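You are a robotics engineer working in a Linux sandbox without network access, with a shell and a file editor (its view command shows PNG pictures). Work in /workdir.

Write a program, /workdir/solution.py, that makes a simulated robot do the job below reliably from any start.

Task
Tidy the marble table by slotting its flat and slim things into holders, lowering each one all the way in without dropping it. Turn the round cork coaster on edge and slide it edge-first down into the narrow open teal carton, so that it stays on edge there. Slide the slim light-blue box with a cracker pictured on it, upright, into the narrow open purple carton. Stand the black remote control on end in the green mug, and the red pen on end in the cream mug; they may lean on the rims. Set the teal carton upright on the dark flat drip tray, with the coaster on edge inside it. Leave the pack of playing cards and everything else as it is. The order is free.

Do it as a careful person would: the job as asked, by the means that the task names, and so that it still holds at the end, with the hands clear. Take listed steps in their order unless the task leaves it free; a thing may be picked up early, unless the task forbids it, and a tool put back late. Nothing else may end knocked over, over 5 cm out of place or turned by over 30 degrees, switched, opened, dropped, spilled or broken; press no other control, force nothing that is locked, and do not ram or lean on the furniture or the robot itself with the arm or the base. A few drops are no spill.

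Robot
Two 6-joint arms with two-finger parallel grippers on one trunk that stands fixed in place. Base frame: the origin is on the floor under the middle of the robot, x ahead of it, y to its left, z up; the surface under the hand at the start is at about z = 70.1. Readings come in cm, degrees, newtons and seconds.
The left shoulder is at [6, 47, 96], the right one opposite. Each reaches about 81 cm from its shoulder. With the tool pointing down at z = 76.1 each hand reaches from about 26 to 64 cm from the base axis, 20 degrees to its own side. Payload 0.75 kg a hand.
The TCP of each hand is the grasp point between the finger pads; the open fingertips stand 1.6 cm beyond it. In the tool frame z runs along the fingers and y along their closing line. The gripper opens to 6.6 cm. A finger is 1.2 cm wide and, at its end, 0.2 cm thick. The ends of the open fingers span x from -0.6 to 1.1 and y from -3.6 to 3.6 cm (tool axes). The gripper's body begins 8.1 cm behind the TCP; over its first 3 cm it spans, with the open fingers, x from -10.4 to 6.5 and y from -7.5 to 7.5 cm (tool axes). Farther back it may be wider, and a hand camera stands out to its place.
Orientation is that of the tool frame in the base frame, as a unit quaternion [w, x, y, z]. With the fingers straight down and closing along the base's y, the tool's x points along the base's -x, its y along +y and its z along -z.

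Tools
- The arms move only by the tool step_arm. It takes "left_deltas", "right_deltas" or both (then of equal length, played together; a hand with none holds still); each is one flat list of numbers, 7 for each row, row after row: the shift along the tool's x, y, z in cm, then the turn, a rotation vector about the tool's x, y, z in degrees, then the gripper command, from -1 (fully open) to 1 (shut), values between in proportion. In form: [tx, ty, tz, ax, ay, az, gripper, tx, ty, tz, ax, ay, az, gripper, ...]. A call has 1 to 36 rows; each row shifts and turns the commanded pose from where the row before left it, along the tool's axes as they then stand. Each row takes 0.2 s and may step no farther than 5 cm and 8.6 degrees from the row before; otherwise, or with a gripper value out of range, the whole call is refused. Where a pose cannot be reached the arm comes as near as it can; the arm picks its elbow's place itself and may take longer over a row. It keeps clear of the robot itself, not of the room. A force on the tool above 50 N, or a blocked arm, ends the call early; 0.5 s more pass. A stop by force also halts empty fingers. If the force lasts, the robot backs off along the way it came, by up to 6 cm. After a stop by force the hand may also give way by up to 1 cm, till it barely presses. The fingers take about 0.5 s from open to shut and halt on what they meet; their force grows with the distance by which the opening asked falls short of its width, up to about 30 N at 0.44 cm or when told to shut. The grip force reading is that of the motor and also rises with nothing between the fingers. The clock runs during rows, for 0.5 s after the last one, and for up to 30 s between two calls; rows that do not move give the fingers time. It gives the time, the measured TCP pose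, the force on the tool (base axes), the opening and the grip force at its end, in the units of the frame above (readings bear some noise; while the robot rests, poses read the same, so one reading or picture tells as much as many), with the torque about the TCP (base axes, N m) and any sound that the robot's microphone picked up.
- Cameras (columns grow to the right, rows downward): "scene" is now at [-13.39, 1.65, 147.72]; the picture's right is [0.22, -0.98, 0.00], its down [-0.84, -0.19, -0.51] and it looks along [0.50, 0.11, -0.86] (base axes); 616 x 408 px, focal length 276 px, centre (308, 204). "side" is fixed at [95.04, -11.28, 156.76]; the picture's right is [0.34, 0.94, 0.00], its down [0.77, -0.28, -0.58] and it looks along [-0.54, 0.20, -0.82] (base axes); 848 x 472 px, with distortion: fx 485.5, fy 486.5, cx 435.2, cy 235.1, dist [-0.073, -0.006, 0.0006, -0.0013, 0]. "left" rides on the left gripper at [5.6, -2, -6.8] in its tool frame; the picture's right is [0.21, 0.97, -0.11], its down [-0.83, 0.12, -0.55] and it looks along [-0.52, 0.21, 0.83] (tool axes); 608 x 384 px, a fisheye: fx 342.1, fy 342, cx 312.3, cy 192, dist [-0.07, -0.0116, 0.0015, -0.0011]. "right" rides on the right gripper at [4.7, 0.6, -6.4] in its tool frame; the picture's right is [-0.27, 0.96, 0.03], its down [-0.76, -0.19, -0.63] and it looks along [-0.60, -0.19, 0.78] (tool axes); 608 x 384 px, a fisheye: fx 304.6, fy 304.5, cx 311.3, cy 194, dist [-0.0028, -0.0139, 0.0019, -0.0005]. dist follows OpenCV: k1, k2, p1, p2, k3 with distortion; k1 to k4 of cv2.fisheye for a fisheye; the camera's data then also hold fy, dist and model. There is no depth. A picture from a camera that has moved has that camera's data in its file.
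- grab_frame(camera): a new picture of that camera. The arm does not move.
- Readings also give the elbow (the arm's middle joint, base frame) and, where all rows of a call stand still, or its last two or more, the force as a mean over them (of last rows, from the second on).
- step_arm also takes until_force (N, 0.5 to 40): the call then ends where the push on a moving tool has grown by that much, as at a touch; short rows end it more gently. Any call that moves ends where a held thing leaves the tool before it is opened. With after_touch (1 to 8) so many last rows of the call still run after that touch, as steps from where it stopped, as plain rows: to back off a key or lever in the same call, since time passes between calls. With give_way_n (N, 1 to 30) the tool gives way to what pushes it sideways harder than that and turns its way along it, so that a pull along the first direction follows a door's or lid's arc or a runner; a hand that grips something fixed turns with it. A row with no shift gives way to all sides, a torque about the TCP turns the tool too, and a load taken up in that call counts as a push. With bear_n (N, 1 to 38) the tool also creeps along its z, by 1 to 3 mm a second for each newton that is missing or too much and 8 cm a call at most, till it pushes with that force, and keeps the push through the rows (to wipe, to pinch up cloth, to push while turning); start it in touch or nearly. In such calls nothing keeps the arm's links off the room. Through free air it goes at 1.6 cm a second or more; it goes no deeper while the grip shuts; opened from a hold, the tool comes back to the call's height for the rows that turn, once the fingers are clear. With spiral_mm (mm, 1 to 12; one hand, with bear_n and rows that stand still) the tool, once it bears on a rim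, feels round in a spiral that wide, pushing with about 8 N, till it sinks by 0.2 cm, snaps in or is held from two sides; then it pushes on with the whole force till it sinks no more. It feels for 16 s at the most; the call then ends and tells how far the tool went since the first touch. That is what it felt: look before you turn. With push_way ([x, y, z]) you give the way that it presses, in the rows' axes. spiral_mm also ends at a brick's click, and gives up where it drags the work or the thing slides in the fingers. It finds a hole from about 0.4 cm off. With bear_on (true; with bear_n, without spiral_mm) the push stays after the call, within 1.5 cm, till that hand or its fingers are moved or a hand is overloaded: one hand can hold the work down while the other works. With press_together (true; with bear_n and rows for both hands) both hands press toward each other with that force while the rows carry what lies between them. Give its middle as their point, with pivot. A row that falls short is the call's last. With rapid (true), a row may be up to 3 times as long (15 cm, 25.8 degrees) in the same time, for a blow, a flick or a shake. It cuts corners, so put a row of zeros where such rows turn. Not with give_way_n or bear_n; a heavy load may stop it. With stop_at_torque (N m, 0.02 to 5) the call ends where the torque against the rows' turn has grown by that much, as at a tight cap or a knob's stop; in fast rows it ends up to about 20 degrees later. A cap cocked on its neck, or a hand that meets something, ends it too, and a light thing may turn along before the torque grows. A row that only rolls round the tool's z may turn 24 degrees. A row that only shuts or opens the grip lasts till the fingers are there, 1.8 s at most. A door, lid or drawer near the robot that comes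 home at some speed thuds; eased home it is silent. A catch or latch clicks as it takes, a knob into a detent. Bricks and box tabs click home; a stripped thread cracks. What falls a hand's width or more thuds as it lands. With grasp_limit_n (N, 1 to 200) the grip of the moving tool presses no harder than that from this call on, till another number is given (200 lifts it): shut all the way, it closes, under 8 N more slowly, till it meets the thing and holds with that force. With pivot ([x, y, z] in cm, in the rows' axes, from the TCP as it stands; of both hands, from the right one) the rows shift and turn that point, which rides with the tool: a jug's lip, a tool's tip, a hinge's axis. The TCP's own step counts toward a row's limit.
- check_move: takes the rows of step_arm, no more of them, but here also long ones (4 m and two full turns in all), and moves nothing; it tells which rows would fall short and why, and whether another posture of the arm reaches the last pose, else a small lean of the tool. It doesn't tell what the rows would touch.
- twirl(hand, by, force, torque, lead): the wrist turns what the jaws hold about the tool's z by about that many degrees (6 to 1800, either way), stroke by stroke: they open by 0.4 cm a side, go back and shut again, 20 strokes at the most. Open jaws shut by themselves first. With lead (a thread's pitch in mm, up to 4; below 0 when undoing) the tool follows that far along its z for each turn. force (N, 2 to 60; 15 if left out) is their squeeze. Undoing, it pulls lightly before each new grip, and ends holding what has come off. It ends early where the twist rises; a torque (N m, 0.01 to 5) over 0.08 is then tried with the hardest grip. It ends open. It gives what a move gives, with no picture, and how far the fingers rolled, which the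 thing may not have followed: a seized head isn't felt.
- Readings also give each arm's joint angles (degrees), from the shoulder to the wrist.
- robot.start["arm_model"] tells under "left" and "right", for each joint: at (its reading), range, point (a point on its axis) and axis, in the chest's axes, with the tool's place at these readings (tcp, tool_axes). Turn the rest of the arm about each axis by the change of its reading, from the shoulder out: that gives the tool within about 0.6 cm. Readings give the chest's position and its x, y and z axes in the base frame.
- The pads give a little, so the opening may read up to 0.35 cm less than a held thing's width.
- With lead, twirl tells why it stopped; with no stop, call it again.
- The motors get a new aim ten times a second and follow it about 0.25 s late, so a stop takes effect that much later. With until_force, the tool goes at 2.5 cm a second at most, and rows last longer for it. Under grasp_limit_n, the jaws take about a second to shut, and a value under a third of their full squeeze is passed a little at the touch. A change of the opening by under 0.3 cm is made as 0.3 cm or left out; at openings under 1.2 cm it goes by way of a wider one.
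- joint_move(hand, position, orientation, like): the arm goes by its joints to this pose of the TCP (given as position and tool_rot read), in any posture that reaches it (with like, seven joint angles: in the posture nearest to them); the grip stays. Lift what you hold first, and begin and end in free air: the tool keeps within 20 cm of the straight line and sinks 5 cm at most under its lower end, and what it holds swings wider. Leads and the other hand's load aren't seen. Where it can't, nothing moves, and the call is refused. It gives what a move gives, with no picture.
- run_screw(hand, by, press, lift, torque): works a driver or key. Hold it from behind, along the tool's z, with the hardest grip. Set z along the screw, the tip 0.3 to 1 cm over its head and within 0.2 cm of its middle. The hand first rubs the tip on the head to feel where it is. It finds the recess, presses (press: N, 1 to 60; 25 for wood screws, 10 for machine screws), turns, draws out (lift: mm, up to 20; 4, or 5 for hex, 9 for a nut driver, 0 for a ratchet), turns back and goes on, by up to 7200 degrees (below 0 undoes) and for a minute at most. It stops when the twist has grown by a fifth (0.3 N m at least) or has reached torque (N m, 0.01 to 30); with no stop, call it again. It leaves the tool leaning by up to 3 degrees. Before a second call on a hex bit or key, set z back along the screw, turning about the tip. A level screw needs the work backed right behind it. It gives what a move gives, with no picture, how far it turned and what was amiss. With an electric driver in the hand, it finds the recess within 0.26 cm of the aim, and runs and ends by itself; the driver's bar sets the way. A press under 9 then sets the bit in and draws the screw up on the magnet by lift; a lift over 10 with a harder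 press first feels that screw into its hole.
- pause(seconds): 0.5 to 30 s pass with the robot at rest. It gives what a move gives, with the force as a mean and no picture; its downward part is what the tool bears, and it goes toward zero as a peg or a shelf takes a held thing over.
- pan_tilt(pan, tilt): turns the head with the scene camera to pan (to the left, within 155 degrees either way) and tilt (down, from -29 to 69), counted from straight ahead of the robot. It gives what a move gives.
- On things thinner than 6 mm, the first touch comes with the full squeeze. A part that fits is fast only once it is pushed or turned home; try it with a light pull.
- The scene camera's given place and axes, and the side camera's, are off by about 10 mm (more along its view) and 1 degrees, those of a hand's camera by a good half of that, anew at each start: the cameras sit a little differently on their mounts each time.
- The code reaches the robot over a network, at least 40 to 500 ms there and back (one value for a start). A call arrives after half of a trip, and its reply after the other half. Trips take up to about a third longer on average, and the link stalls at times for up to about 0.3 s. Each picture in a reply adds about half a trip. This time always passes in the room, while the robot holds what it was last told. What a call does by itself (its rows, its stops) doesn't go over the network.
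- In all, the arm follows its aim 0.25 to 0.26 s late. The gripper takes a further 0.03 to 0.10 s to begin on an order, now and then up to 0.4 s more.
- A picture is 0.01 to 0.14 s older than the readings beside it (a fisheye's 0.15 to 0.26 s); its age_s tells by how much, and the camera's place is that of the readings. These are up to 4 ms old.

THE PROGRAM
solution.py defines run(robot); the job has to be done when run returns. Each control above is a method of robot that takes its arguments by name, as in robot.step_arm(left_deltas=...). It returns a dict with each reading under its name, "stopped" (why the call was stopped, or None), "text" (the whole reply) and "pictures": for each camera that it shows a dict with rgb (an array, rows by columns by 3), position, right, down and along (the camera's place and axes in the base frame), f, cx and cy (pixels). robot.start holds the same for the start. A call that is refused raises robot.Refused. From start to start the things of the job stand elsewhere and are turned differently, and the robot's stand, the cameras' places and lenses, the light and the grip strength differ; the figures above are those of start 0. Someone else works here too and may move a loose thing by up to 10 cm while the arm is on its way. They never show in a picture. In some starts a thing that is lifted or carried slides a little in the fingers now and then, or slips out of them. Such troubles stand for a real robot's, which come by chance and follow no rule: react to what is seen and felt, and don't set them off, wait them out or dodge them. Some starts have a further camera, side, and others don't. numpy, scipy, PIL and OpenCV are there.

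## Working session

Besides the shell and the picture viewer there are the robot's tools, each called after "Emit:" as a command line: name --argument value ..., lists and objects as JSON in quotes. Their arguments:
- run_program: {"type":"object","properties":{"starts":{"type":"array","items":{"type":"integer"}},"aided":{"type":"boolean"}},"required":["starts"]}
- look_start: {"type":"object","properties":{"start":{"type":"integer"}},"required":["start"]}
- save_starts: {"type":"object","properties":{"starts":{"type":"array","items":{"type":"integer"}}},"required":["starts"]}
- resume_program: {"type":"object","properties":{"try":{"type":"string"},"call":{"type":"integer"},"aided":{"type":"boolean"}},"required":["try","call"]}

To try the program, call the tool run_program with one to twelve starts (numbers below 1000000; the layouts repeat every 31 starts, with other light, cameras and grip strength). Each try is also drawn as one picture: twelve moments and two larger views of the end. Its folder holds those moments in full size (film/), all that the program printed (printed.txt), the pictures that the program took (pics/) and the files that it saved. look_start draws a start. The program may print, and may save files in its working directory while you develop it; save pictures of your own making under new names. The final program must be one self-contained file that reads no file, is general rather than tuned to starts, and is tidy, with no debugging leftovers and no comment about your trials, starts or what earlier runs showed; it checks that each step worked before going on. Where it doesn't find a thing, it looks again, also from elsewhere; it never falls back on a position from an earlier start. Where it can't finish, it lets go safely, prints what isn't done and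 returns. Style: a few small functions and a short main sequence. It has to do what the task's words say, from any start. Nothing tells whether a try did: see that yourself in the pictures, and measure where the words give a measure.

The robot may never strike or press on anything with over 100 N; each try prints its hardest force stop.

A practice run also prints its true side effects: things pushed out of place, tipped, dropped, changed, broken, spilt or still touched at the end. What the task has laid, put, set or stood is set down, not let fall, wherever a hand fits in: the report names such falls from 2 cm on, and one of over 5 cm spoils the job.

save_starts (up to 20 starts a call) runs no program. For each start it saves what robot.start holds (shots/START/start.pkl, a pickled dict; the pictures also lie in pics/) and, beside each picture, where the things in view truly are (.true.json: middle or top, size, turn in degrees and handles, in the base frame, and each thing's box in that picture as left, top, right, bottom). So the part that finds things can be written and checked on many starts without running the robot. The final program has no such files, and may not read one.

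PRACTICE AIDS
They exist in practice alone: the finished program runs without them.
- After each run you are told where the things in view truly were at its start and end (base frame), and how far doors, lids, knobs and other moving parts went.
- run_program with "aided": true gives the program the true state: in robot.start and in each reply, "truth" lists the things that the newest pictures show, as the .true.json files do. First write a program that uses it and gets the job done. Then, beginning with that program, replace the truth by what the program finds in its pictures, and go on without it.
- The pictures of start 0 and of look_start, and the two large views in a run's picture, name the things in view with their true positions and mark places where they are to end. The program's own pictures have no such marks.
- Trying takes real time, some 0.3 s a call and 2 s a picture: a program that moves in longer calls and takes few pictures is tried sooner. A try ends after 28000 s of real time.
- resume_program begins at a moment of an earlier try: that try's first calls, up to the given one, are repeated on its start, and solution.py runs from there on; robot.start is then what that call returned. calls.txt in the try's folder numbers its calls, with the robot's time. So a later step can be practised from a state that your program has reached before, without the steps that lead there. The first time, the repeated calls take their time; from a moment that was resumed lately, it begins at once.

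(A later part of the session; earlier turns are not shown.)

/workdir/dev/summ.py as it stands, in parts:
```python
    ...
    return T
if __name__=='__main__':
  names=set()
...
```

View /workdir/out/a.png

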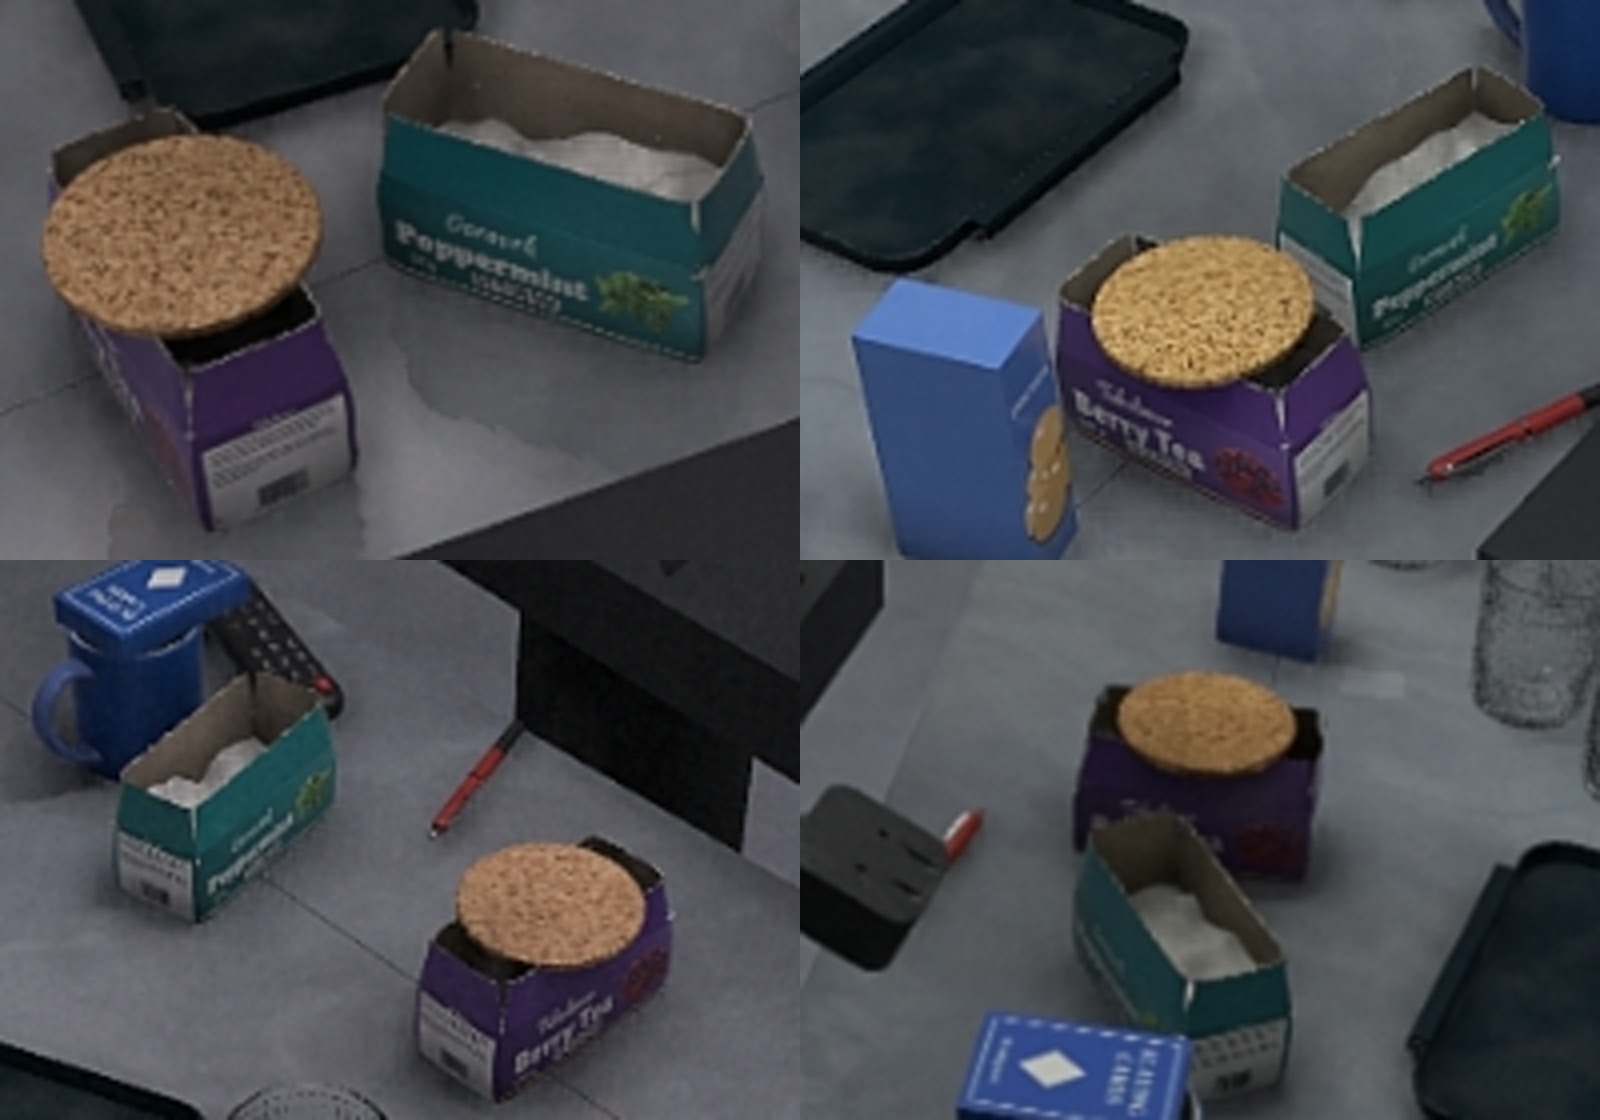

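View /workdir/out/b.png

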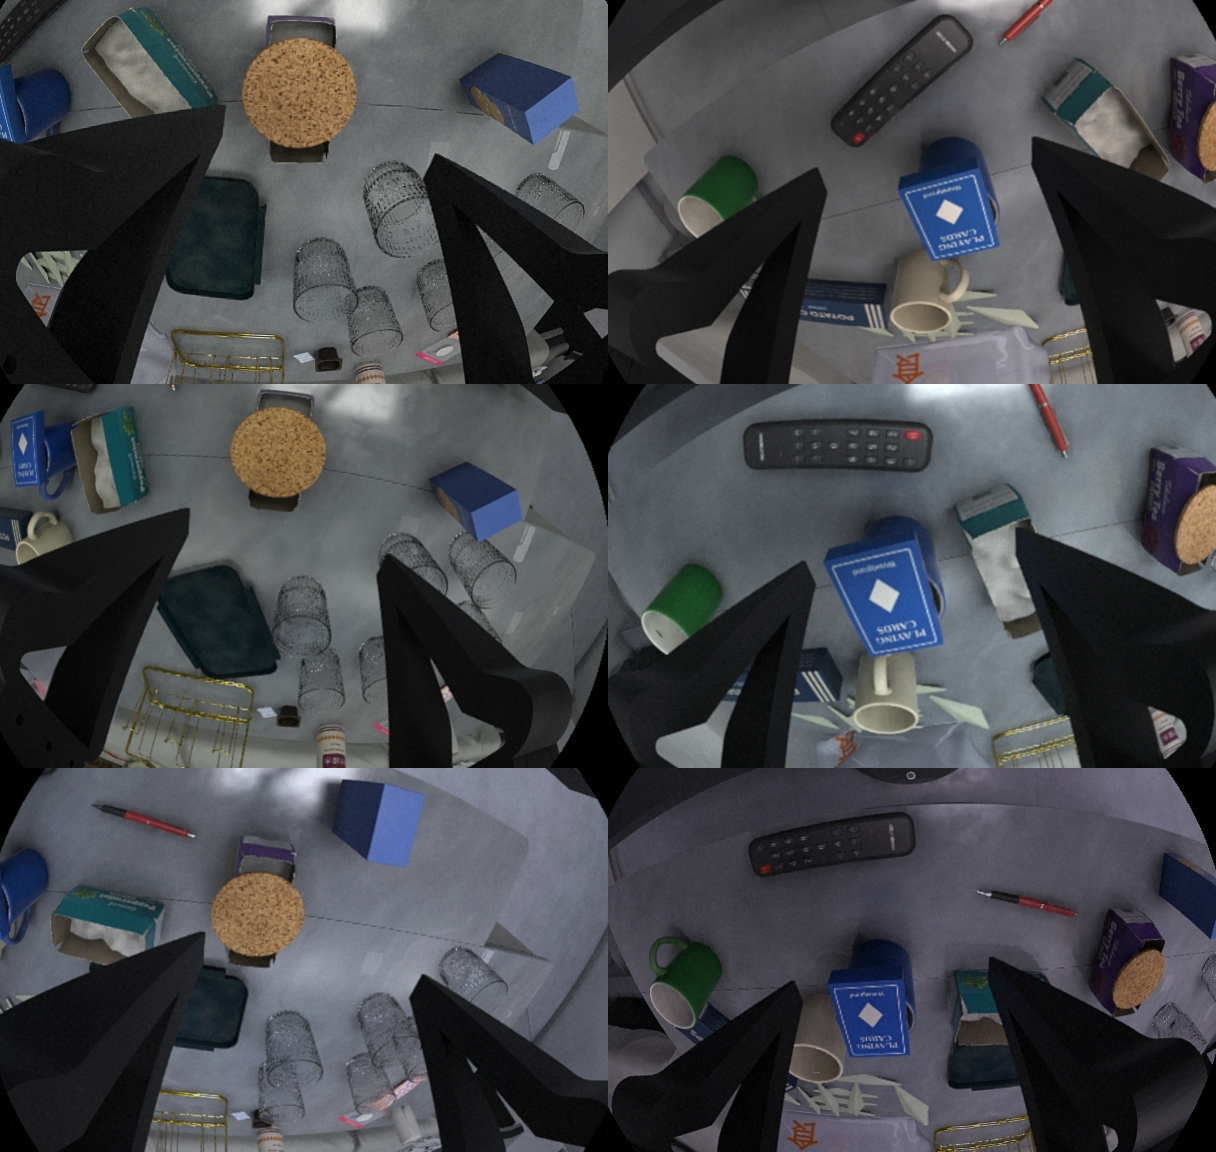

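```bash
cd /workdir; cat > dev/cam.py <<'E'
import numpy as np
from scipy.spatial.transform import Rotation as Rot
from scipy.optimize import least_squares
def camR(p): 
    R=np.array([p['right'],p['down'],p['along']],float).T
    return Rot.from_matrix(R).as_matrix()
def proj(p,X,R=None,t=None):
    if R is None: R=camR(p)
    if t is None: t=np.array(p['position'])
    c=(np.asarray(X,float)-t)@R
    m=p.get('model'); k=p.get('dist')
    if m=='fisheye':
        r=np.hypot(c[...,0],c[...,1])+1e-9; th=np.arctan2(r,c[...,2])
        d=th*(1+k[0]*th**2+k[1]*th**4+k[2]*th**6+k[3]*th**8)
        x,y=c[...,0]*d/r,c[...,1]*d/r
    else:
        x,y=c[...,0]/c[...,2],c[...,1]/c[...,2]
        if m:
            r2=x*x+y*y; f=1+k[0]*r2+k[1]*r2**2+k[4]*r2**3
            x,y=x*f+2*k[2]*x*y+k[3]*(r2+2*x*x),y*f+k[2]*(r2+2*y*y)+2*k[3]*x*y
    return np.stack([p['f']*x+p['cx'],p.get('fy',p['f'])*y+p['cy']],-1)
def corners(t):
    q=np.array([[a,b,c] for a in(-1,1) for b in(-1,1) for c in(-1,1)])*np.array(t['size'])/2
    return Rot.from_euler('z',t['yaw'],degrees=True).apply(q)+t['centre']
def quat(q): return Rot.from_quat([q[1],q[2],q[3],q[0]]).as_matrix()
def fit_boxes(p,things,wt=1.0):
    H,W=p['rgb'].shape[:2]
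    ts=[t for t in things if 'box' in t and 'size' in t and len(t['size'])==3]
    R0=camR(p);t0=np.array(p['position'])
    def res(v):
        R=Rot.from_rotvec(v[:3],degrees=True).as_matrix()@R0; r=[]
        for t in ts:
            u=proj(p,corners(t),R,t0+v[3:]); b=np.r_[u.min(0),u.max(0)]; o=np.array(t['box'])
            ok=np.array([o[0]>1,o[1]>1,o[2]<W-2,o[3]<H-2])
            if ok.all(): r+=list((b-o))
        return np.r_[r,v[3:]*wt,v[:3]*.05]
    s=least_squares(res,np.zeros(6),loss='soft_l1')
    return s.x,np.median(np.abs(s.fun[:-6])) if len(s.fun)>6 else 99,len(s.fun)-6
E
cat > dev/e1.py <<'E'
import sys; sys.path.insert(0,'dev')
from cam import *
import pickle,json
np.set_printoptions(precision=1,suppress=True,linewidth=200)
for s in range(16):
    d=pickle.load(open(f'shots/{s}/start.pkl','rb'))
    for c in ('scene','left','right'):
        p=d['pictures'][c]; th=json.load(open(f'shots/{s}/pics/000_{c}.true.json'))['things']
        x,e,n=fit_boxes(p,th)
        ex=''
        if c!='scene':
            R=quat(d[c+'_tool_rot']); ex=(R.T@(p['position']-np.array(d[c+'_position'])), R.T@p['along']*10)
        print(s,c,x,round(e,1),n,*ex)
print([s for s in range(40) if 'side' not in pickle.load(open(f'shots/{s}/start.pkl','rb'))['pictures']])
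E
python3 dev/e1.py
```

```text
0 scene [-0.2 -0.4 -0.2 -2.3  0.4  0.8] 1.5 52
0 left [-2.6  2.6  1.8  1.   1.3  2.1] 8.3 20 [ 5.6 -2.  -6.8] [-5.2  2.1  8.3]
0 right [-2.  -0.   5.7 -1.7 -0.1  2.3] 10.9 20 [ 4.7  0.6 -6.5] [-6.  -1.9  7.8]
1 scene [ 0.5  1.8 -2.2 -1.6  3.2  3.1] 1.1 48
1 left [-3.9  4.8 -4.1  1.5  3.   2. ] 1.8 24 [ 4.8 -1.6 -6.4] [-5.5  1.4  8.2]
1 right [ 0.7  0.2 -3.2 -1.   0.4  0.9] 6.1 28 [ 4.6  1.  -6.5] [-5.7 -1.6  8.1]
2 scene [-0.1 -0.3 -0.8 -2.3  2.7  2.3] 2.3 48
2 left [-1.9  5.1 -1.   0.2  1.   1.8] 4.5 36 [ 5.1 -1.1 -6.6] [-6.1  1.   7.9]
2 right [ 5.1  1.5  2.  -1.5 -0.3  1. ] 6.4 24 [ 4.7  1.5 -6.8] [-6. -1.  8.]
3 scene [-1.3  0.2 -1.  -2.   1.3  1.1] 1.7 52
3 left [ 5.4 -2.5 -4.1 -0.3 -0.2 -1.2] 4.4 32 [ 5.  -1.5 -6.4] [-5.2  2.1  8.3]
3 right [ 1.2 -2.   0.6 -2.3  0.6  0.3] 2.7 44 [ 5.5  1.6 -6.5] [-5.4 -0.9  8.4]
4 scene [-1.  -3.  -0.3 -3.3  0.9  0.5] 1.8 52
4 left [ 0.8  0.3 -1.8  0.1 -0.8 -0.2] 3.9 20 [ 4.7 -2.  -6.3] [-5.3  1.4  8.3]
4 right [10.7  2.8 -1.4 -2.1 -9.2  6.6] 12.0 24 [ 5.   0.8 -6.2] [-6. -1.  8.]
5 scene [-1.1 -2.2  0.  -3.1  0.8  0.6] 1.7 52
5 left [-0.3  2.9 -1.6 -0.2  0.2  0.8] 1.5 32 [ 4.7 -0.9 -6.2] [-5.7  1.4  8.1]
5 right [10.  15.   0.8  2.4 -7.8 11.9] 7.0 20 [ 4.7  0.8 -6.5] [-5.4 -1.6  8.3]
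6 scene [-1.1  1.3 -1.6 -1.8  0.1  3.4] 2.4 52
6 left [-5.1  3.8 -0.1 -0.5  1.4  7.3] 6.2 20 [ 4.7 -1.3 -6.3] [-5.5  1.7  8.2]
6 right [-3.6 -1.7 -2.1  0.3  1.2  0.7] 7.6 24 [ 4.7  0.7 -6.5] [-5.9 -0.9  8. ]
7 scene [-0.9  0.2 -0.3 -1.   0.9  0.5] 1.4 52
7 left [-2.4 -0.4  1.4 -0.9  1.3  1.2] 5.5 32 [ 4.8 -0.6 -6.6] [-5.2  1.7  8.4]
7 right [-3.1  2.8  5.8  0.9 -1.   0.2] 3.2 32 [ 4.7  1.  -6.7] [-5.1 -1.1  8.5]
8 scene [-0.1 -0.7 -0.2 -3.   0.2  2.2] 1.9 48
8 left [ 4.4  0.5  2.7 -0.2 -5.4  3.7] 2.3 12 [ 4.9 -1.1 -6.4] [-5.6  1.1  8.2]
8 right [ 5.7  6.2 -6.8 -0.1  1.7  5.5] 8.0 24 [ 5.3  1.  -6.5] [-6.  -2.   7.7]
9 scene [-0.2 -0.7 -0.5 -0.5  0.9 -0.2] 1.4 48
9 left [-2.7 -2.9  0.9 -0.2  0.2 -0.9] 6.6 20 [ 4.4 -1.4 -6.5] [-5.7  2.1  7.9]
9 right [-3.7  0.4 -0.1 -0.5  1.5  1.2] 6.6 20 [ 5.4  1.  -6.7] [-5.  -1.7  8.5]
10 scene [ 0.1 -0.8 -1.1 -1.3  0.6  1.5] 1.2 48
10 left [-5.2 -4.7  5.7 -2.2  0.8 -0.5] 4.3 20 [ 4.7 -1.7 -6.3] [-5.9  1.9  7.9]
10 right [ 2.4 -1.6  3.4 -1.5 -2.2  1.1] 9.1 24 [ 4.9  1.9 -6.3] [-6.3 -1.9  7.5]
11 scene [-0.1  0.8  0.4 -1.7  1.5  3.2] 1.9 52
11 left [ 1.9  0.3 -1.8 -1.6  0.   2.4] 6.1 20 [ 5.4 -1.9 -6.1] [-6.   1.   7.9]
11 right [ 1.2  1.5  2.9 -0.2 -0.7  0.5] 5.6 24 [ 5.   1.7 -6.4] [-5.4 -1.3  8.3]
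12 scene [-0.4  1.1 -0.7 -0.9  0.5  0.1] 1.2 48
12 left [-2.6  4.  -3.7  0.   1.2  1.7] 0.3 8 [ 5.2 -1.6 -6.6] [-6.1  1.6  7.7]
12 right [-4.3  3.5 -1.9  1.3  3.2  5.9] 12.0 16 [ 4.4  1.4 -6.5] [-5.8 -0.9  8.1]
13 scene [ 1.5  1.1  1.7 -0.9 -2.9  0.6] 2.7 48
13 left [ 4.1 -1.8 -1.   0.2  0.2  0.9] 2.9 24 [ 5.  -0.7 -6.7] [-6.3  1.8  7.6]
13 right [ 3.7 -0.  -2.5 -1.5  1.   1.3] 4.9 32 [ 5.5  0.9 -6.5] [-6.1 -1.1  7.9]
14 scene [-1.1 -0.1 -0.8 -0.7  2.8  0.3] 1.3 48
14 left [-10.7   0.6   0.5  -1.    3.4   0.2] 6.5 20 [ 5.2 -1.1 -6.7] [-5.5  2.1  8.1]
14 right [-15.4 -29.5   7.8 -16.8   4.6 -15.5] 4.0 12 [ 4.6  0.6 -6.4] [-6.5 -1.2  7.5]
15 scene [ 0.7 -0.4  0.5 -0.2  0.2  1. ] 1.2 56
15 left [ 3.1 -0.9  1.2 -0.3 -1.8  0.8] 3.5 24 [ 4.9 -1.7 -6.2] [-6.   1.3  7.9]
15 right [-0.6 -0.5 -0.2 -0.5 -0.3  0.6] 8.9 28 [ 5.   1.7 -6.3] [-5.9 -1.   8. ]
[]
```

```bash
cd /workdir; cat > dev/xlib.py <<'E'
import numpy as np, pickle, time, cv2
from scipy.spatial.transform import Rotation as Rot
np.set_printoptions(precision=2,suppress=True,linewidth=200)
def rot(ax,a): return Rot.from_euler(ax,a,degrees=True).as_matrix()
def quat(q): return Rot.from_quat([q[1],q[2],q[3],q[0]]).as_matrix()
def tool(az,tilt,roll=0):
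    "az: heading, tilt: from straight down toward heading"
    return rot('z',az)@rot('y',180-tilt)@rot('z',roll)
LOG=[]
class X:
    def __init__(s,robot,h):
        s.r=robot;s.h=h;s.last=robot.start;s.p=np.array(s.last[h+'_position']);s.R=quat(s.last[h+'_tool_rot']);s.g=-1
    def rows(s,p,R,v=3.,w=7.):
        d=np.asarray(p,float)-s.p; rv=Rot.from_matrix(s.R.T@R).as_rotvec(degrees=True)
        n=max(1,int(np.ceil(max(np.linalg.norm(d)/v,np.linalg.norm(rv)/w)))); out=[]
        for i in range(n):
            Ri=s.R@Rot.from_rotvec(rv*i/n,degrees=True).as_matrix()
            out+=[list(Ri.T@d/n)+list(rv/n)+[s.g]]
        s.p=np.array(p,float);s.R=R
        return out
    def go(s,p=None,R=None,v=3.,w=7.,sync=False,still=0,**kw):
        if p is None:p=s.p
        if R is None:R=s.R
        if sync: s.p=np.array(s.last[s.h+'_position']);s.R=quat(s.last[s.h+'_tool_rot'])
        rows=s.rows(p,R,v,w)+[[0]*6+[s.g]]*still
        for i in range(0,len(rows),36):
            s.last=s.r.step_arm(**{s.h+'_deltas':[float(x) for r in rows[i:i+36] for x in r]},**kw)
        s.show();return s.last
    def show(s):
        l=s.last;h=s.h
        print(h[0],'t',l['time_s'],'cmd',s.p,'err',np.array(l[h+'_position'])-s.p,Rot.from_matrix(quat(l[h+'_tool_rot'])@s.R.T).as_rotvec(degrees=True).round(1),'F',l[h+'_force'],'w',l[h+'_width'],l[h+'_grip_force'],l['stopped'] or '')
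    def snap(s,*cams):
        for c in cams or [s.h]:
            r=s.r.grab_frame(camera=c); LOG.append((c,r,s.last))
        return r
def save(): pickle.dump(LOG,open('log.pkl','wb'))
def find(r,name): return [t for t in r['truth'] if t['name']==name]
E
cat > dev/x1.py <<'E'
def run(robot):
    import os; print(os.getcwd(), os.path.exists('/workdir/dev/cam.py'), [a for a in dir(robot) if a[0]!='_'])
    print(type(robot.start['truth']), str(robot.start['truth'])[:300])
    L=X(robot,'left');R=X(robot,'right')
    r=R.go([35,-25,100],tool(0,0))
    print(r.keys(),list(r['pictures']),r['text'])
    r=R.snap(); print(r.keys(),list(r['pictures']),r['text'])
    for p,T in [([40,30,100],tool(0,0)),([38,10,95],tool(-20,0)),([38,10,86],tool(-14,0)),([38,10,86],tool(-100,0)),([34,12,86],tool(-14,30)),([50,20,95],tool(-20,30)),([30,52,92],tool(0,0)),([30,52,92],tool(-90,0)),([30,52,92],tool(90,0)),([40,30,100],tool(0,0))]:
        L.go(p,T);L.snap()
    for g in (0,1,-1):
        L.g=g;L.go();L.snap()
    L.go([50,10,110],tool(-45,80));L.snap('side','scene')
    L.go([50,10,110],tool(-45,80,90));L.snap('side','scene')
    r=robot.pan_tilt(pan=0,tilt=45);print(r.keys(),list(r['pictures']))
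    print(robot.check_move(left_deltas=[0,0,50,0,0,0,-1]))
    save()
E
cat dev/xlib.py dev/x1.py > solution.py
```

```text
(no output)
```

Emit:
run_program --starts '[0]' --aided true

```text
start 0: the program ran to its end; ended at 49 s after 36 calls; force stops 0; side effects: none; picture: runs/003_start0/film.png
truly, at the start (base frame, cm): remote control middle [34.2, -9.4, 71.0], turned -1.0 degrees; pen middle [29.0, 21.5, 70.6], turned -50.0 degrees; mug top [61.1, -9.9, 70.8], turned 2.0 degrees; coaster middle [43.4, 30.2, 77.7], turned -86.0 degrees; tea carton top [39.2, 8.2, 70.4], turned 166.0 degrees; cracker box middle [30.3, 51.9, 76.2], turned 158.0 degrees; tea carton top [43.4, 30.2, 70.4], turned 4.0 degrees; peppermint tea box middle [39.2, 8.2, 73.8], turned 166.0 degrees; drip tray middle [67.9, 18.5, 70.9], turned -75.0 degrees; pack of cards middle [44.0, -2.9, 80.5], turned -86.0 degrees; berry tea box middle [43.4, 30.2, 73.8], turned 4.0 degrees; mug middle [47.3, -2.6, 74.9], turned 4.0 degrees; embossed glass middle [52.9, 47.5, 75.5], turned -51.0 degrees; mug middle [44.9, -26.2, 74.9], turned -83.0 degrees; embossed glass middle [65.2, 38.8, 75.5], turned 25.0 degrees; embossed glass middle [51.3, 60.7, 75.5], turned -121.0 degrees
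truly, at the end (base frame, cm): remote control middle [34.2, -9.4, 71.0], turned -1.0 degrees; mug top [44.7, -24.4, 70.8], turned -83.0 degrees; pen middle [29.0, 21.5, 70.6], turned -50.0 degrees; mug top [61.1, -9.9, 70.8], turned 2.0 degrees; coaster middle [43.4, 30.2, 77.7], turned -86.0 degrees; tea carton top [39.2, 8.2, 70.4], turned 166.0 degrees; cracker box middle [30.3, 51.9, 76.2], turned 158.0 degrees; peppermint tea box middle [39.2, 8.2, 73.8], turned 166.0 degrees; drip tray middle [67.9, 18.5, 70.9], turned -75.0 degrees; mug middle [44.9, -26.2, 74.9], turned -83.0 degrees; pack of cards middle [44.0, -2.9, 80.5], turned -86.0 degrees; mug middle [47.3, -2.6, 74.9], turned 4.0 degrees; crisp box middle [59.7, -31.1, 72.2], turned -113.0 degrees; mug middle [62.9, -9.8, 74.9], turned 2.0 degrees; berry tea box middle [43.4, 30.2, 73.8], turned 4.0 degrees
_rot', 'right_force', 'right_moment', 'right_width', 'right_grip_force', 'right_joint angles', 'right_elbow', 'chest position', 'chest axes', 'head pan, tilt', 'truth', 'pictures']) []
{'stopped': None, 'text': 'left hand would fall short: row 1 (row 1: joint 2 at its end (1 is at the shoulder); short by 24.6 cm and 0.0 degrees; no clear posture reaches the last pose from here)', 'left hand would fall short': 'row 1 (row 1: joint 2 at its end (1 is at the shoulder); short by 24.6 cm and 0.0 degrees; no clear posture reaches the last pose from here)', 'truth': [{'name': 'remote control', 'centre': [34.2, -9.4, 71.0], 'size': [4.6, 17.5, 1.7], 'yaw': -1.0, 'tilt': 0, 'foot_top_z': [70.1, 71.8]}, {'name': 'mug', 'top': [44.7, -24.4, 70.8], 'size': [5.1, 5.1], 'yaw': -83.0}, {'name': 'pen', 'centre': [29.0, 21.5, 70.6], 'size': [14.2, 1.2, 1.0], 'yaw': -50.0, 'tilt': 0, 'foot_top_z': [70.1, 71.1]}, {'name':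 'mug', 'top': [61.1, -9.9, 70.8], 'size': [5.1, 5.1], 'yaw': 2.0}, {'name': 'coaster', 'centre': [43.4, 30.2, 77.7], 'size': [9.3, 9.3, 0.6], 'yaw': -86.0, 'tilt': 0, 'foot_top_z': [77.4, 78.0]}, {'name': 'tea carton', 'top': [39.2, 8.2, 70.4], 'size': [12.1, 5.2], 'yaw': 166.0}, {'name': 'cracker box', 'centre': [30.3, 51.9, 76.2], 'size': [3.7, 6.5, 12.1], 'yaw': 158.0, 'tilt': 0, 'foot_top_z': [70.1, 82.3]}, {'name': 'peppermint tea box', 'centre': [39.2, 8.2, 73.8], 'size': [13.0, 6.2, 7.3], 'yaw': 166.0, 'tilt': 0, 'foot_top_z': [70.1, 77.4]}, {'name': 'drip tray', 'centre': [67.9, 18.5, 70.9], 'size': [24.9, 17.9, 1.5], 'yaw': -75.0, 'tilt': 0, 'foot_top_z': [70.1, 71.7]}, {'name': 'mug', 'centre': [44.9, -26.2, 74.9], 'size': [11.6, 7.8, 9.5], 'yaw': -83.0, 'tilt': 0, 'foot_top_z': [70.1, 79.6], 'handles': [[45.6, -31.5, 75.7]]}, {'name': 'pack of cards', 'centre': [44.0, -2.9, 80.5], 'size': [7.1, 9.2, 1.8], 'yaw': -86.0, 'tilt': 0, 'foot_top_z': [79.6, 81.4]}, {'name': 'mug', 'centre': [47.3, -2.6, 74.9], 'size': [11.6, 7.8, 9.5], 'yaw': 4.0, 'tilt': 0, 'foot_top_z': [70.1, 79.6], 'handles': [[52.7, -2.3, 75.7]]}, {'name': 'crisp box', 'centre': [59.7, -31.1, 72.2], 'size': [25.2, 7.0, 4.2], 'yaw': -113.0, 'tilt': 0, 'foot_top_z': [70.1, 74.3]}, {'name': 'mug', 'centre': [62.9, -9.8, 74.9], 'size': [11.6, 7.8, 9.5], 'yaw': 2.0, 'tilt': 0, 'foot_top_z': [70.1, 79.6], 'handles': [[68.3, -9.6, 75.7]]}, {'name': 'berry tea box', 'centre': [43.4, 30.2, 73.8], 'size': [13.0, 6.2, 7.3], 'yaw': 4.0, 'tilt': 0, 'foot_top_z': [70.1, 77.4]}], 'pictures': {}}
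```

```bash
cd /workdir; ls runs/003_start0 runs/003_start0/pics | head -40 | tr '\n' ' '; cut -c1-260 runs/003_start0/printed.txt | grep -v '^left_\|^right_\|^chest' ; head -5 runs/003_start0/calls.txt | cut -c1-200
```

```text
runs/003_start0: calls.txt film film.png log.pkl pics printed.txt solution.py  runs/003_start0/pics: 000_left.json 000_left.png 000_right.json 000_right.png 000_scene.json 000_scene.png 000_side.json 000_side.png 002_right.json 002_right.png 004_left.json 004_left.png 007_left.json 007_left.png 009_left.json 009_left.png 012_left.json 012_left.png 014_left.json 014_left.png 017_left.json 017_left.png 019_left.json 019_left.png 022_left.json 022_left.png 025_left.json 025_left.png 027_left.json 027_left.png /workdir/runs/003_start0 True ['Refused', 'start']
<class 'list'> [{'name': 'remote control', 'centre': [34.2, -9.4, 71.0], 'size': [4.6, 17.5, 1.7], 'yaw': -1.0, 'tilt': 0, 'foot_top_z': [70.1, 71.8]}, {'name': 'pen', 'centre': [29.0, 21.5, 70.6], 'size': [14.2, 1.2, 1.0], 'yaw': -50.0, 'tilt': 0, 'foot_top_z
r t 2.0 cmd [ 35. -25. 100.] err [ 0.11  0.23 -0.41] [-0.2  0.8 -0.2] F [12.8, 11.1, 4.4] w 6.59 0.1 
dict_keys(['stopped', 'text', 'time_s', 'left_position', 'left_tool_rot', 'left_force', 'left_moment', 'left_width', 'left_grip_force', 'left_joint angles', 'left_elbow', 'right_position', 'right_tool_rot', 'right_force', 'right_moment', 'right_width', 'right_
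right joints allow a turn about the tool's z of: [130.0, -210.0]
head pan, tilt: [12.7, 59.5]
dict_keys(['stopped', 'text', 'taken', 'truth', 'pictures']) ['right'] taken
l t 3.6 cmd [ 40.  30. 100.] err [-0.04  0.16 -1.17] [0.9 1.6 0.1] F [-0.7, 0.4, -9.5] w 6.59 0.0 
l t 6.0 cmd [38. 10. 95.] err [0.01 0.3  0.19] [ 0.4 -0.3  0.4] F [-13.9, 15.9, -5.3] w 6.59 0.1 
l t 7.6 cmd [38. 10. 86.] err [ 0.18 -0.05  0.78] [-0.1 -0.6 -0.5] F [3.3, -4.0, 5.9] w 6.59 0.2 
l t 11.1 cmd [38. 10. 86.] err [0.21 0.03 0.31] [ 0.1 -0.5  0.2] F [-2.2, 1.7, 3.6] w 6.59 0.0 
l t 14.7 cmd [34. 12. 86.] err [ 0.21  0.1  -0.85] [ 1.1  0.1 -0.3] F [9.1, -12.5, -6.9] w 6.59 0.0 
l t 17.1 cmd [50. 20. 95.] err [-0.31  0.01 -0.31] [ 0.6  0.1 -0.3] F [-10.8, 7.5, -4.9] w 6.59 0.0 
l t 20.8 cmd [30. 52. 92.] err [ 0.41 -0.17 -0.1 ] [-0.5 -0.1 -0.3] F [13.0, 0.9, -2.5] w 6.59 0.1 
l t 24.4 cmd [30. 52. 92.] err [ 0.36 -0.08 -0.1 ] [-0.6 -0.   0.4] F [10.6, 1.8, -2.4] w 6.59 0.0 
l t 30.6 cmd [30. 52. 92.] err [ 0.3  -0.02 -0.13] [-0.6  0.1 -0.6] F [13.3, 3.1, -0.4] w 6.59 0.0 
l t 34.3 cmd [ 40.  30. 100.] err [-0.16  0.15  0.22] [-0.2 -0.3  0.2] F [-14.9, 5.6, -7.2] w 6.59 0.1 
l t 35.6 cmd [ 40.  30. 100.] err [-0.13  0.13  0.23] [ 0.  -0.2  0. ] F [-14.3, 7.5, -7.4] w 3.31 0.0 
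l t 37.0 cmd [ 40.  30. 100.] err [-0.15  0.09  0.22] [ 0.  -0.2 -0.1] F [-11.4, 7.1, -5.4] w 0.0 23.3 
l t 39.4 cmd [ 40.  30. 100.] err [-0.11  0.11  0.22] [ 0.1 -0.3 -0.1] F [4.3, -2.1, 3.4] w 6.59 0.1 
l t 43.0 cmd [ 50.  10. 110.] err [-1.57  2.86 -0.73] [ 5.  10.3  5.2] F [1.1, 3.7, 4.2] w 6.59 0.1 
l t 46.8 cmd [ 50.  10. 110.] err [-1.53  2.8  -0.66] [ 4.4 10.3  5.3] F [1.3, 0.3, 2.0] w 6.59 0.1 
dict_keys(['stopped', 'text', 'time_s', 'left_position', 'left_tool_rot', 'left_force', 'left_moment', 'left_width', 'left_grip_force', 'left_joint angles', 'left_elbow', 'right_position', 'right_tool_rot', 'right_force', 'right_moment', 'right_width', 'right_
{'stopped': None, 'text': 'left hand would fall short: row 1 (row 1: joint 2 at its end (1 is at the shoulder); short by 24.6 cm and 0.0 degrees; no clear posture reaches the last pose from here)', 'left hand would fall short': 'row 1 (row 1: joint 2 at its en
1 2.0 s step_arm
2 2.2 s grab_frame
3 3.6 s step_arm
4 3.8 s grab_frame
5 6.0 s step_arm
```

```bash
cd /workdir; cat > dev/mont.py <<'E'
import sys,pickle,cv2,numpy as np
def mont(ims,cols=3,w=608,h=384,out='out/a.png',labels=None):
    ims=[cv2.resize(i,(w,h),interpolation=cv2.INTER_AREA if i.shape[1]>w else cv2.INTER_CUBIC) for i in ims]
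    if labels is not None:
        for i,l in zip(ims,labels): cv2.putText(i,str(l),(4,16),0,.5,(0,255,255),1)
    while len(ims)%cols: ims.append(ims[0]*0)
    cv2.imwrite(out,np.vstack([np.hstack(ims[i:i+cols]) for i in range(0,len(ims),cols)]))
if __name__=='__main__':
    L=pickle.load(open(sys.argv[1]+'/log.pkl','rb'))
    idx=eval(sys.argv[2]) if len(sys.argv)>2 else range(len(L))
    cols=int(sys.argv[3]) if len(sys.argv)>3 else 3
    mont([L[i][1]['pictures'][L[i][0]]['rgb'][...,::-1].copy() for i in idx],cols,labels=idx)
E
python3 dev/mont.py runs/003_start0 "range(1,16)"
```

```text
(no output)
```

View /workdir/out/a.png

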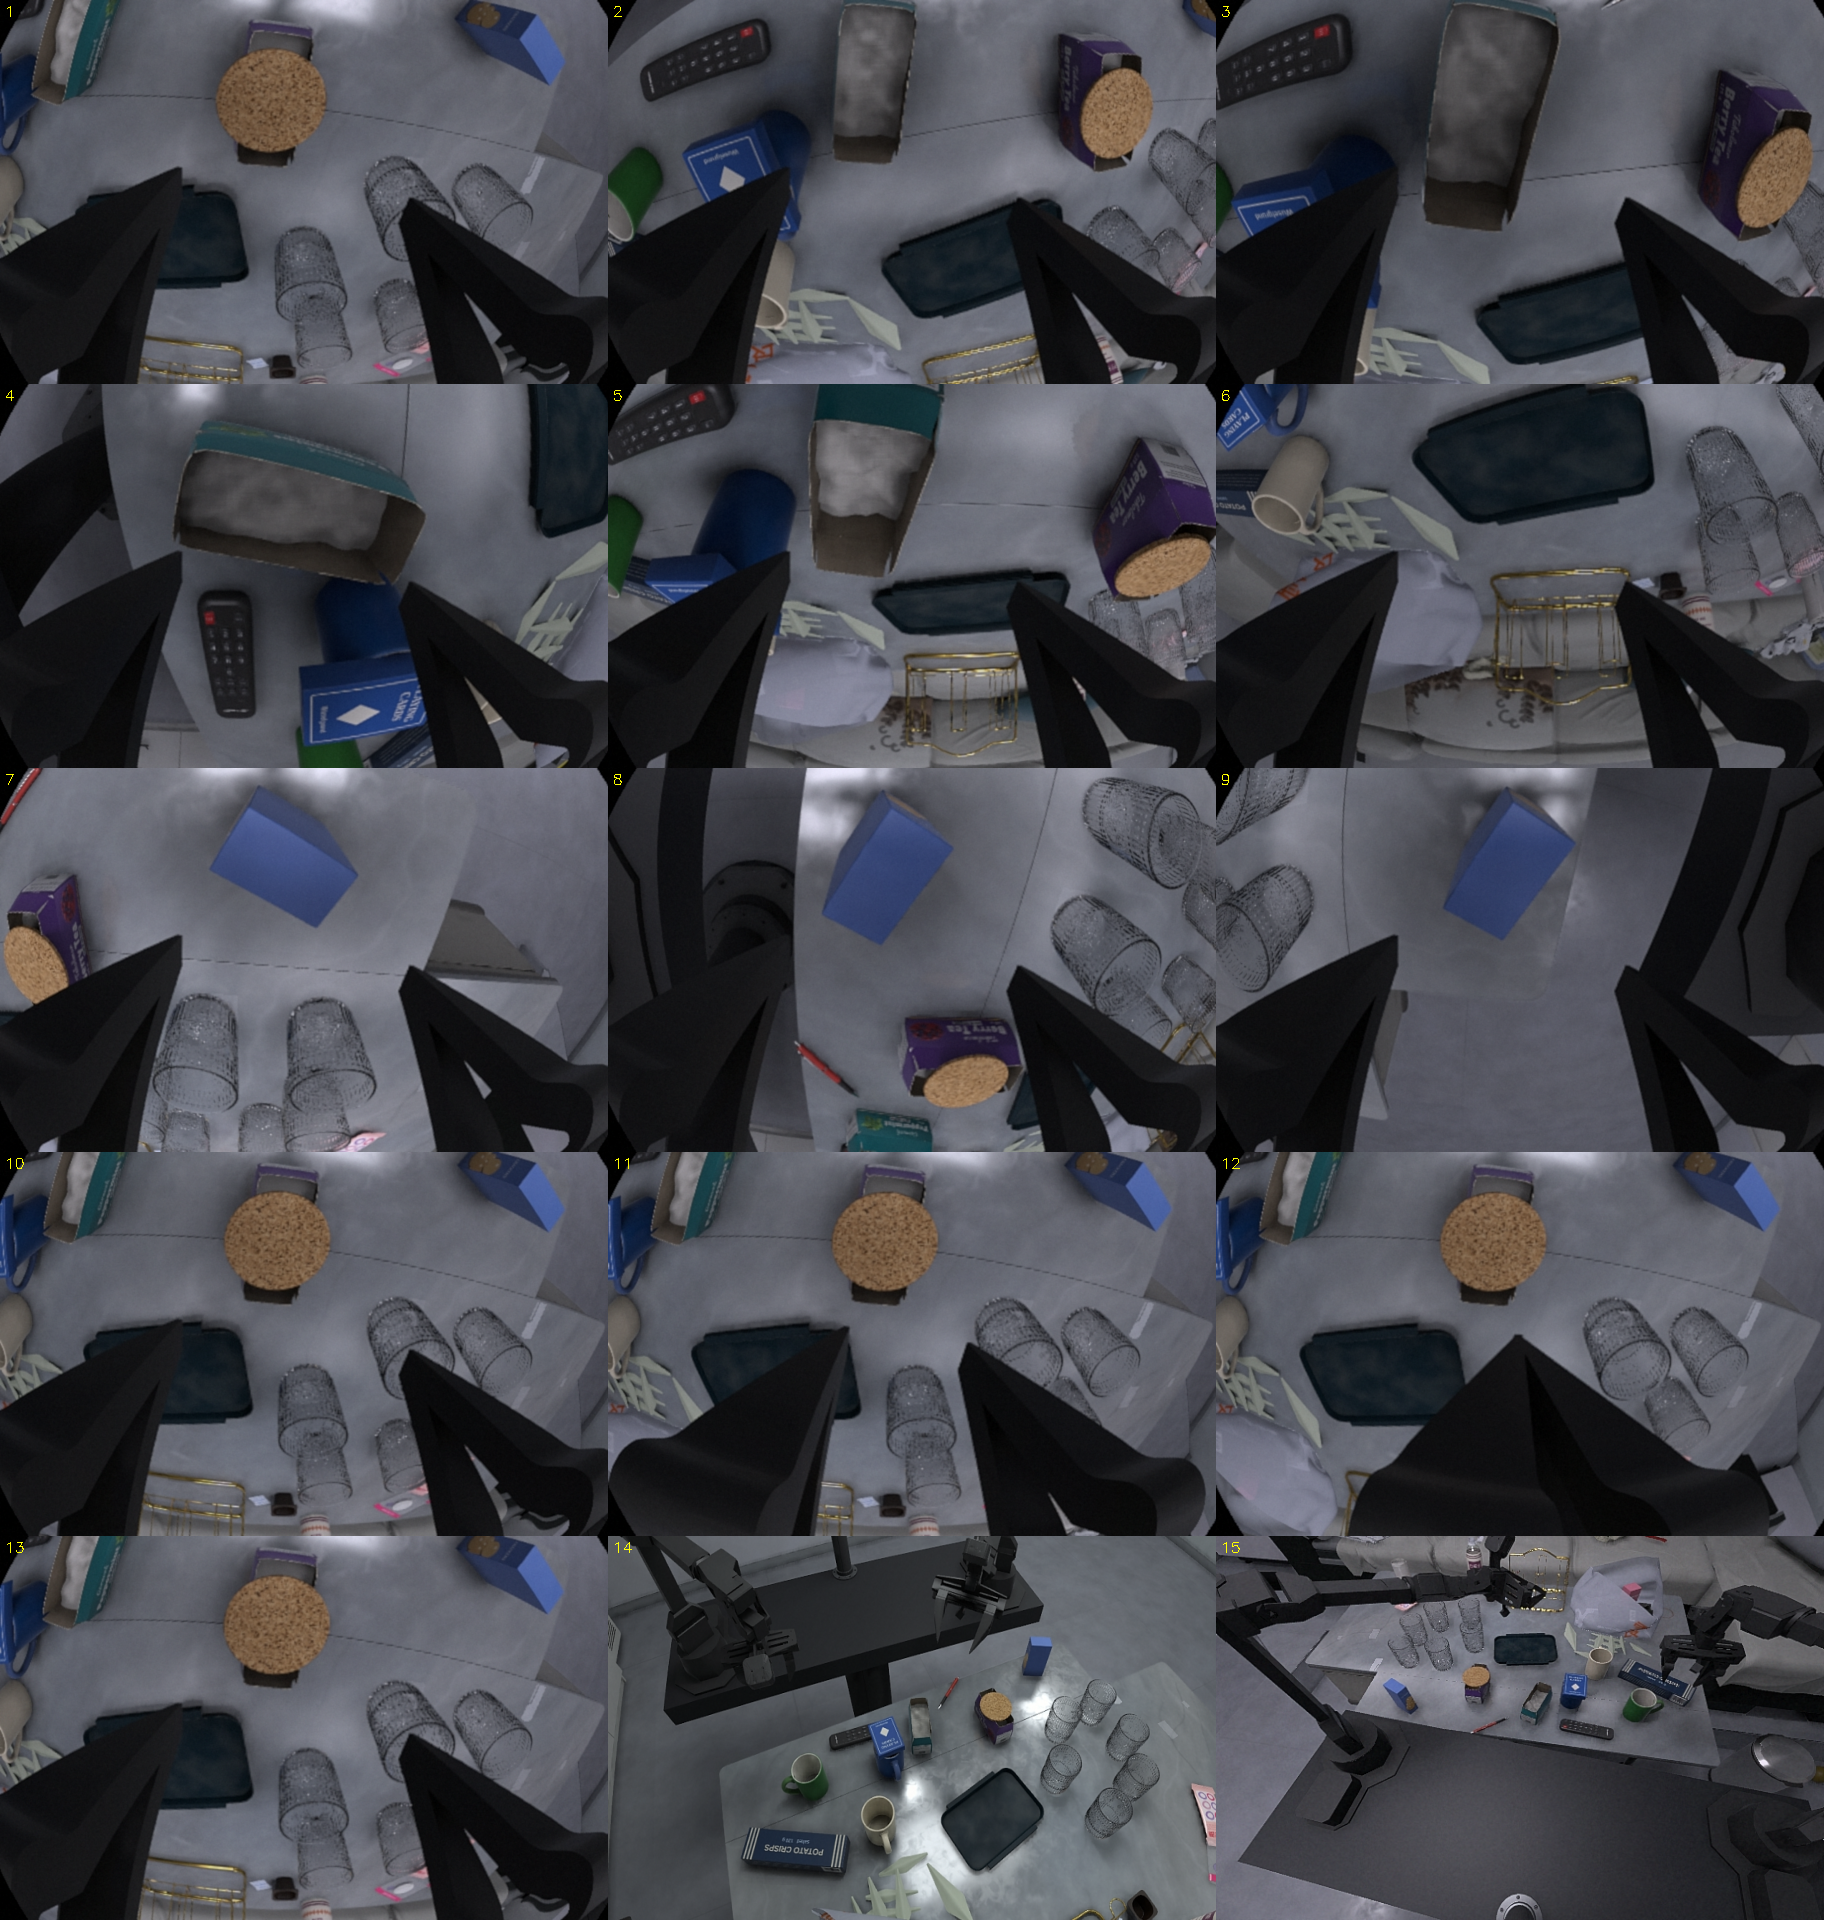

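```bash
cd /workdir; cat > dev/x1.py <<'E'
def run(robot):
    L=X(robot,'left');R=X(robot,'right')
    c=np.array([95.04, -11.28, 156.76]); p=np.array([68,-22,116.]); d=(p-[8,3,-5]-c);d/=np.linalg.norm(d)
    z=np.array([.85,.3,-.45]);z-=d*(z@d);z/=np.linalg.norm(z)
    T=np.array([d,np.cross(z,d),z]).T
    R.go([45,-25,110],tool(20,30))
    for roll in (0,90,-90):
        R.go(p,T@rot('z',0));R.go(p,T@rot('z',roll));R.snap('side')
    R.g=1;R.go(p,T);R.snap('side','scene')
    save()
E
cat dev/xlib.py dev/x1.py > solution.py
```

```text
(no output)
```

Emit:
run_program --starts '[0]' --aided true

```text
start 0: the program ran to its end; ended at 21 s after 13 calls; force stops 0; side effects: none; picture: runs/004_start0/film.png
truly, at the start (base frame, cm): remote control middle [34.2, -9.4, 71.0], turned -1.0 degrees; pen middle [29.0, 21.5, 70.6], turned -50.0 degrees; mug top [61.1, -9.9, 70.8], turned 2.0 degrees; coaster middle [43.4, 30.2, 77.7], turned -86.0 degrees; tea carton top [39.2, 8.2, 70.4], turned 166.0 degrees; cracker box middle [30.3, 51.9, 76.2], turned 158.0 degrees; tea carton top [43.4, 30.2, 70.4], turned 4.0 degrees; peppermint tea box middle [39.2, 8.2, 73.8], turned 166.0 degrees; drip tray middle [67.9, 18.5, 70.9], turned -75.0 degrees; pack of cards middle [44.0, -2.9, 80.5], turned -86.0 degrees; berry tea box middle [43.4, 30.2, 73.8], turned 4.0 degrees; mug middle [47.3, -2.6, 74.9], turned 4.0 degrees; embossed glass middle [52.9, 47.5, 75.5], turned -51.0 degrees; mug middle [44.9, -26.2, 74.9], turned -83.0 degrees; embossed glass middle [65.2, 38.8, 75.5], turned 25.0 degrees; embossed glass middle [51.3, 60.7, 75.5], turned -121.0 degrees
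truly, at the end (base frame, cm): remote control middle [34.2, -9.4, 71.0], turned -1.0 degrees; pen middle [29.0, 21.5, 70.6], turned -50.0 degrees; mug top [61.1, -9.9, 70.8], turned 2.0 degrees; coaster middle [43.4, 30.2, 77.7], turned -86.0 degrees; tea carton top [39.2, 8.2, 70.4], turned 166.0 degrees; cracker box middle [30.3, 51.9, 76.2], turned 158.0 degrees; peppermint tea box middle [39.2, 8.2, 73.8], turned 166.0 degrees; drip tray middle [67.9, 18.5, 70.9], turned -75.0 degrees; berry tea box middle [43.4, 30.2, 73.8], turned 4.0 degrees; embossed glass middle [52.9, 47.5, 75.5], turned -51.0 degrees; embossed glass middle [65.2, 38.8, 75.5], turned 25.0 degrees; embossed glass middle [51.3, 60.7, 75.5], turned -121.0 degrees; tea box flap middle [79.8, -23.1, 84.2], turned to 85.3 degrees (shut 0.0, open 160.0); pack of cards middle [44.0, -2.9, 80.5], turned -86.0 degrees; embossed glass middle [63.9, 62.5, 75.5], turned -36.0 degrees; mug middle [62.9, -9.8, 74.9], turned 2.0 degrees
truly, parts that move: tea box flap turns from 0 (shut) to 160 (open) degrees: 85.3 at the start, 85.3 to 85.3 on the way, 85.3 at the end
r t 2.5 cmd [ 45. -25. 110.] err [ 0.11  0.03 -0.68] [-0.1  1.3 -0. ] F [14.1, 10.2, 8.2] w 6.59 0.1 
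r t 4.7 cmd [ 68. -22. 116.] err [-3.76 -0.59 -1.12] [0.1 2.9 0. ] F [-12.8, -4.9, -5.4] w 6.59 0.2 
r t 5.6 cmd [ 68. -22. 116.] err [-3.79 -0.59 -0.76] [0.3 2.4 0.1] F [-9.9, -4.3, -3.2] w 6.59 0.1 
r t 6.8 cmd [ 68. -22. 116.] err [-3.79 -0.59 -0.76] [0.3 2.4 0.1] F [-11.2, -3.9, -3.4] w 6.59 0.0 
r t 10.1 cmd [ 68. -22. 116.] err [-3.26 -0.42 -2.81] [-0.5  3.9  0.3] F [6.2, 2.8, -1.7] w 6.59 0.0 
r t 13.6 cmd [ 68. -22. 116.] err [-3.35 -0.5  -2.41] [-0.   3.8 -0.4] F [15.7, 6.9, 7.2] w 6.59 0.0 
r t 16.9 cmd [ 68. -22. 116.] err [-3.41 -0.48 -2.21] [ 0.2  3.7 -0.4] F [14.6, 6.2, 6.4] w 6.59 0.1 
r t 20.6 cmd [ 68. -22. 116.] err [-3.74 -0.71 -0.75] [ 0.2  2.3 -0.1] F [-11.5, -5.2, -4.2] w 0.0 23.5
```

```bash
cd /workdir; cat > dev/e2.py <<'E'
import sys; sys.path.insert(0,'dev')
from cam import *
import pickle,cv2
from mont import mont
L=pickle.load(open('runs/004_start0/log.pkl','rb'))
ims=[]
for i,ax in ((0,1),(1,0),(2,0),(3,1)):
    c,r,l=L[i];p=r['pictures'][c];R=quat(l['right_tool_rot']);t=np.array(l['right_position'])
    S=20;zz,aa=np.meshgrid(np.arange(-32,6,1/S),np.arange(-13,13,1/S))
    X=t+zz[...,None]*R[:,2]+aa[...,None]*R[:,ax]
    u=proj(p,X).astype(np.float32)
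    im=cv2.remap((255*(p['rgb'][...,::-1]/255.)**.55).astype(np.uint8),u[...,0],u[...,1],cv2.INTER_CUBIC)
    for z in range(-30,6,5):
        for a in range(-10,11,5): cv2.circle(im,((z+32)*S,(a+13)*S),2,(0,0,255),-1)
    cv2.circle(im,(32*S,13*S),5,(0,255,255),1)
    ims.append(im)
mont(ims,2,760,520)
# platform corners
L=pickle.load(open('runs/003_start0/log.pkl','rb'))
ps,pc=L[14][1]['pictures']['side'],L[15][1]['pictures']['scene']
ims=[]
for p in (ps,pc):
    im=cv2.resize((255*(p['rgb'][...,::-1]/255.)**.55).astype(np.uint8),None,fx=2,fy=2)
    for z in (83.3,78.3):
        u=proj(p,[[18,y,z] for y in np.linspace(-60,60,25)]+[[-22,y,z] for y in np.linspace(60,-60,25)])*2+.5
        cv2.polylines(im,[u.astype(np.int32)],True,(0,255,0),1)
    ims.append(im)
mont(ims,2,848,500,out='out/b.png')
E
python3 dev/e2.py
```

```text
(no output)
```

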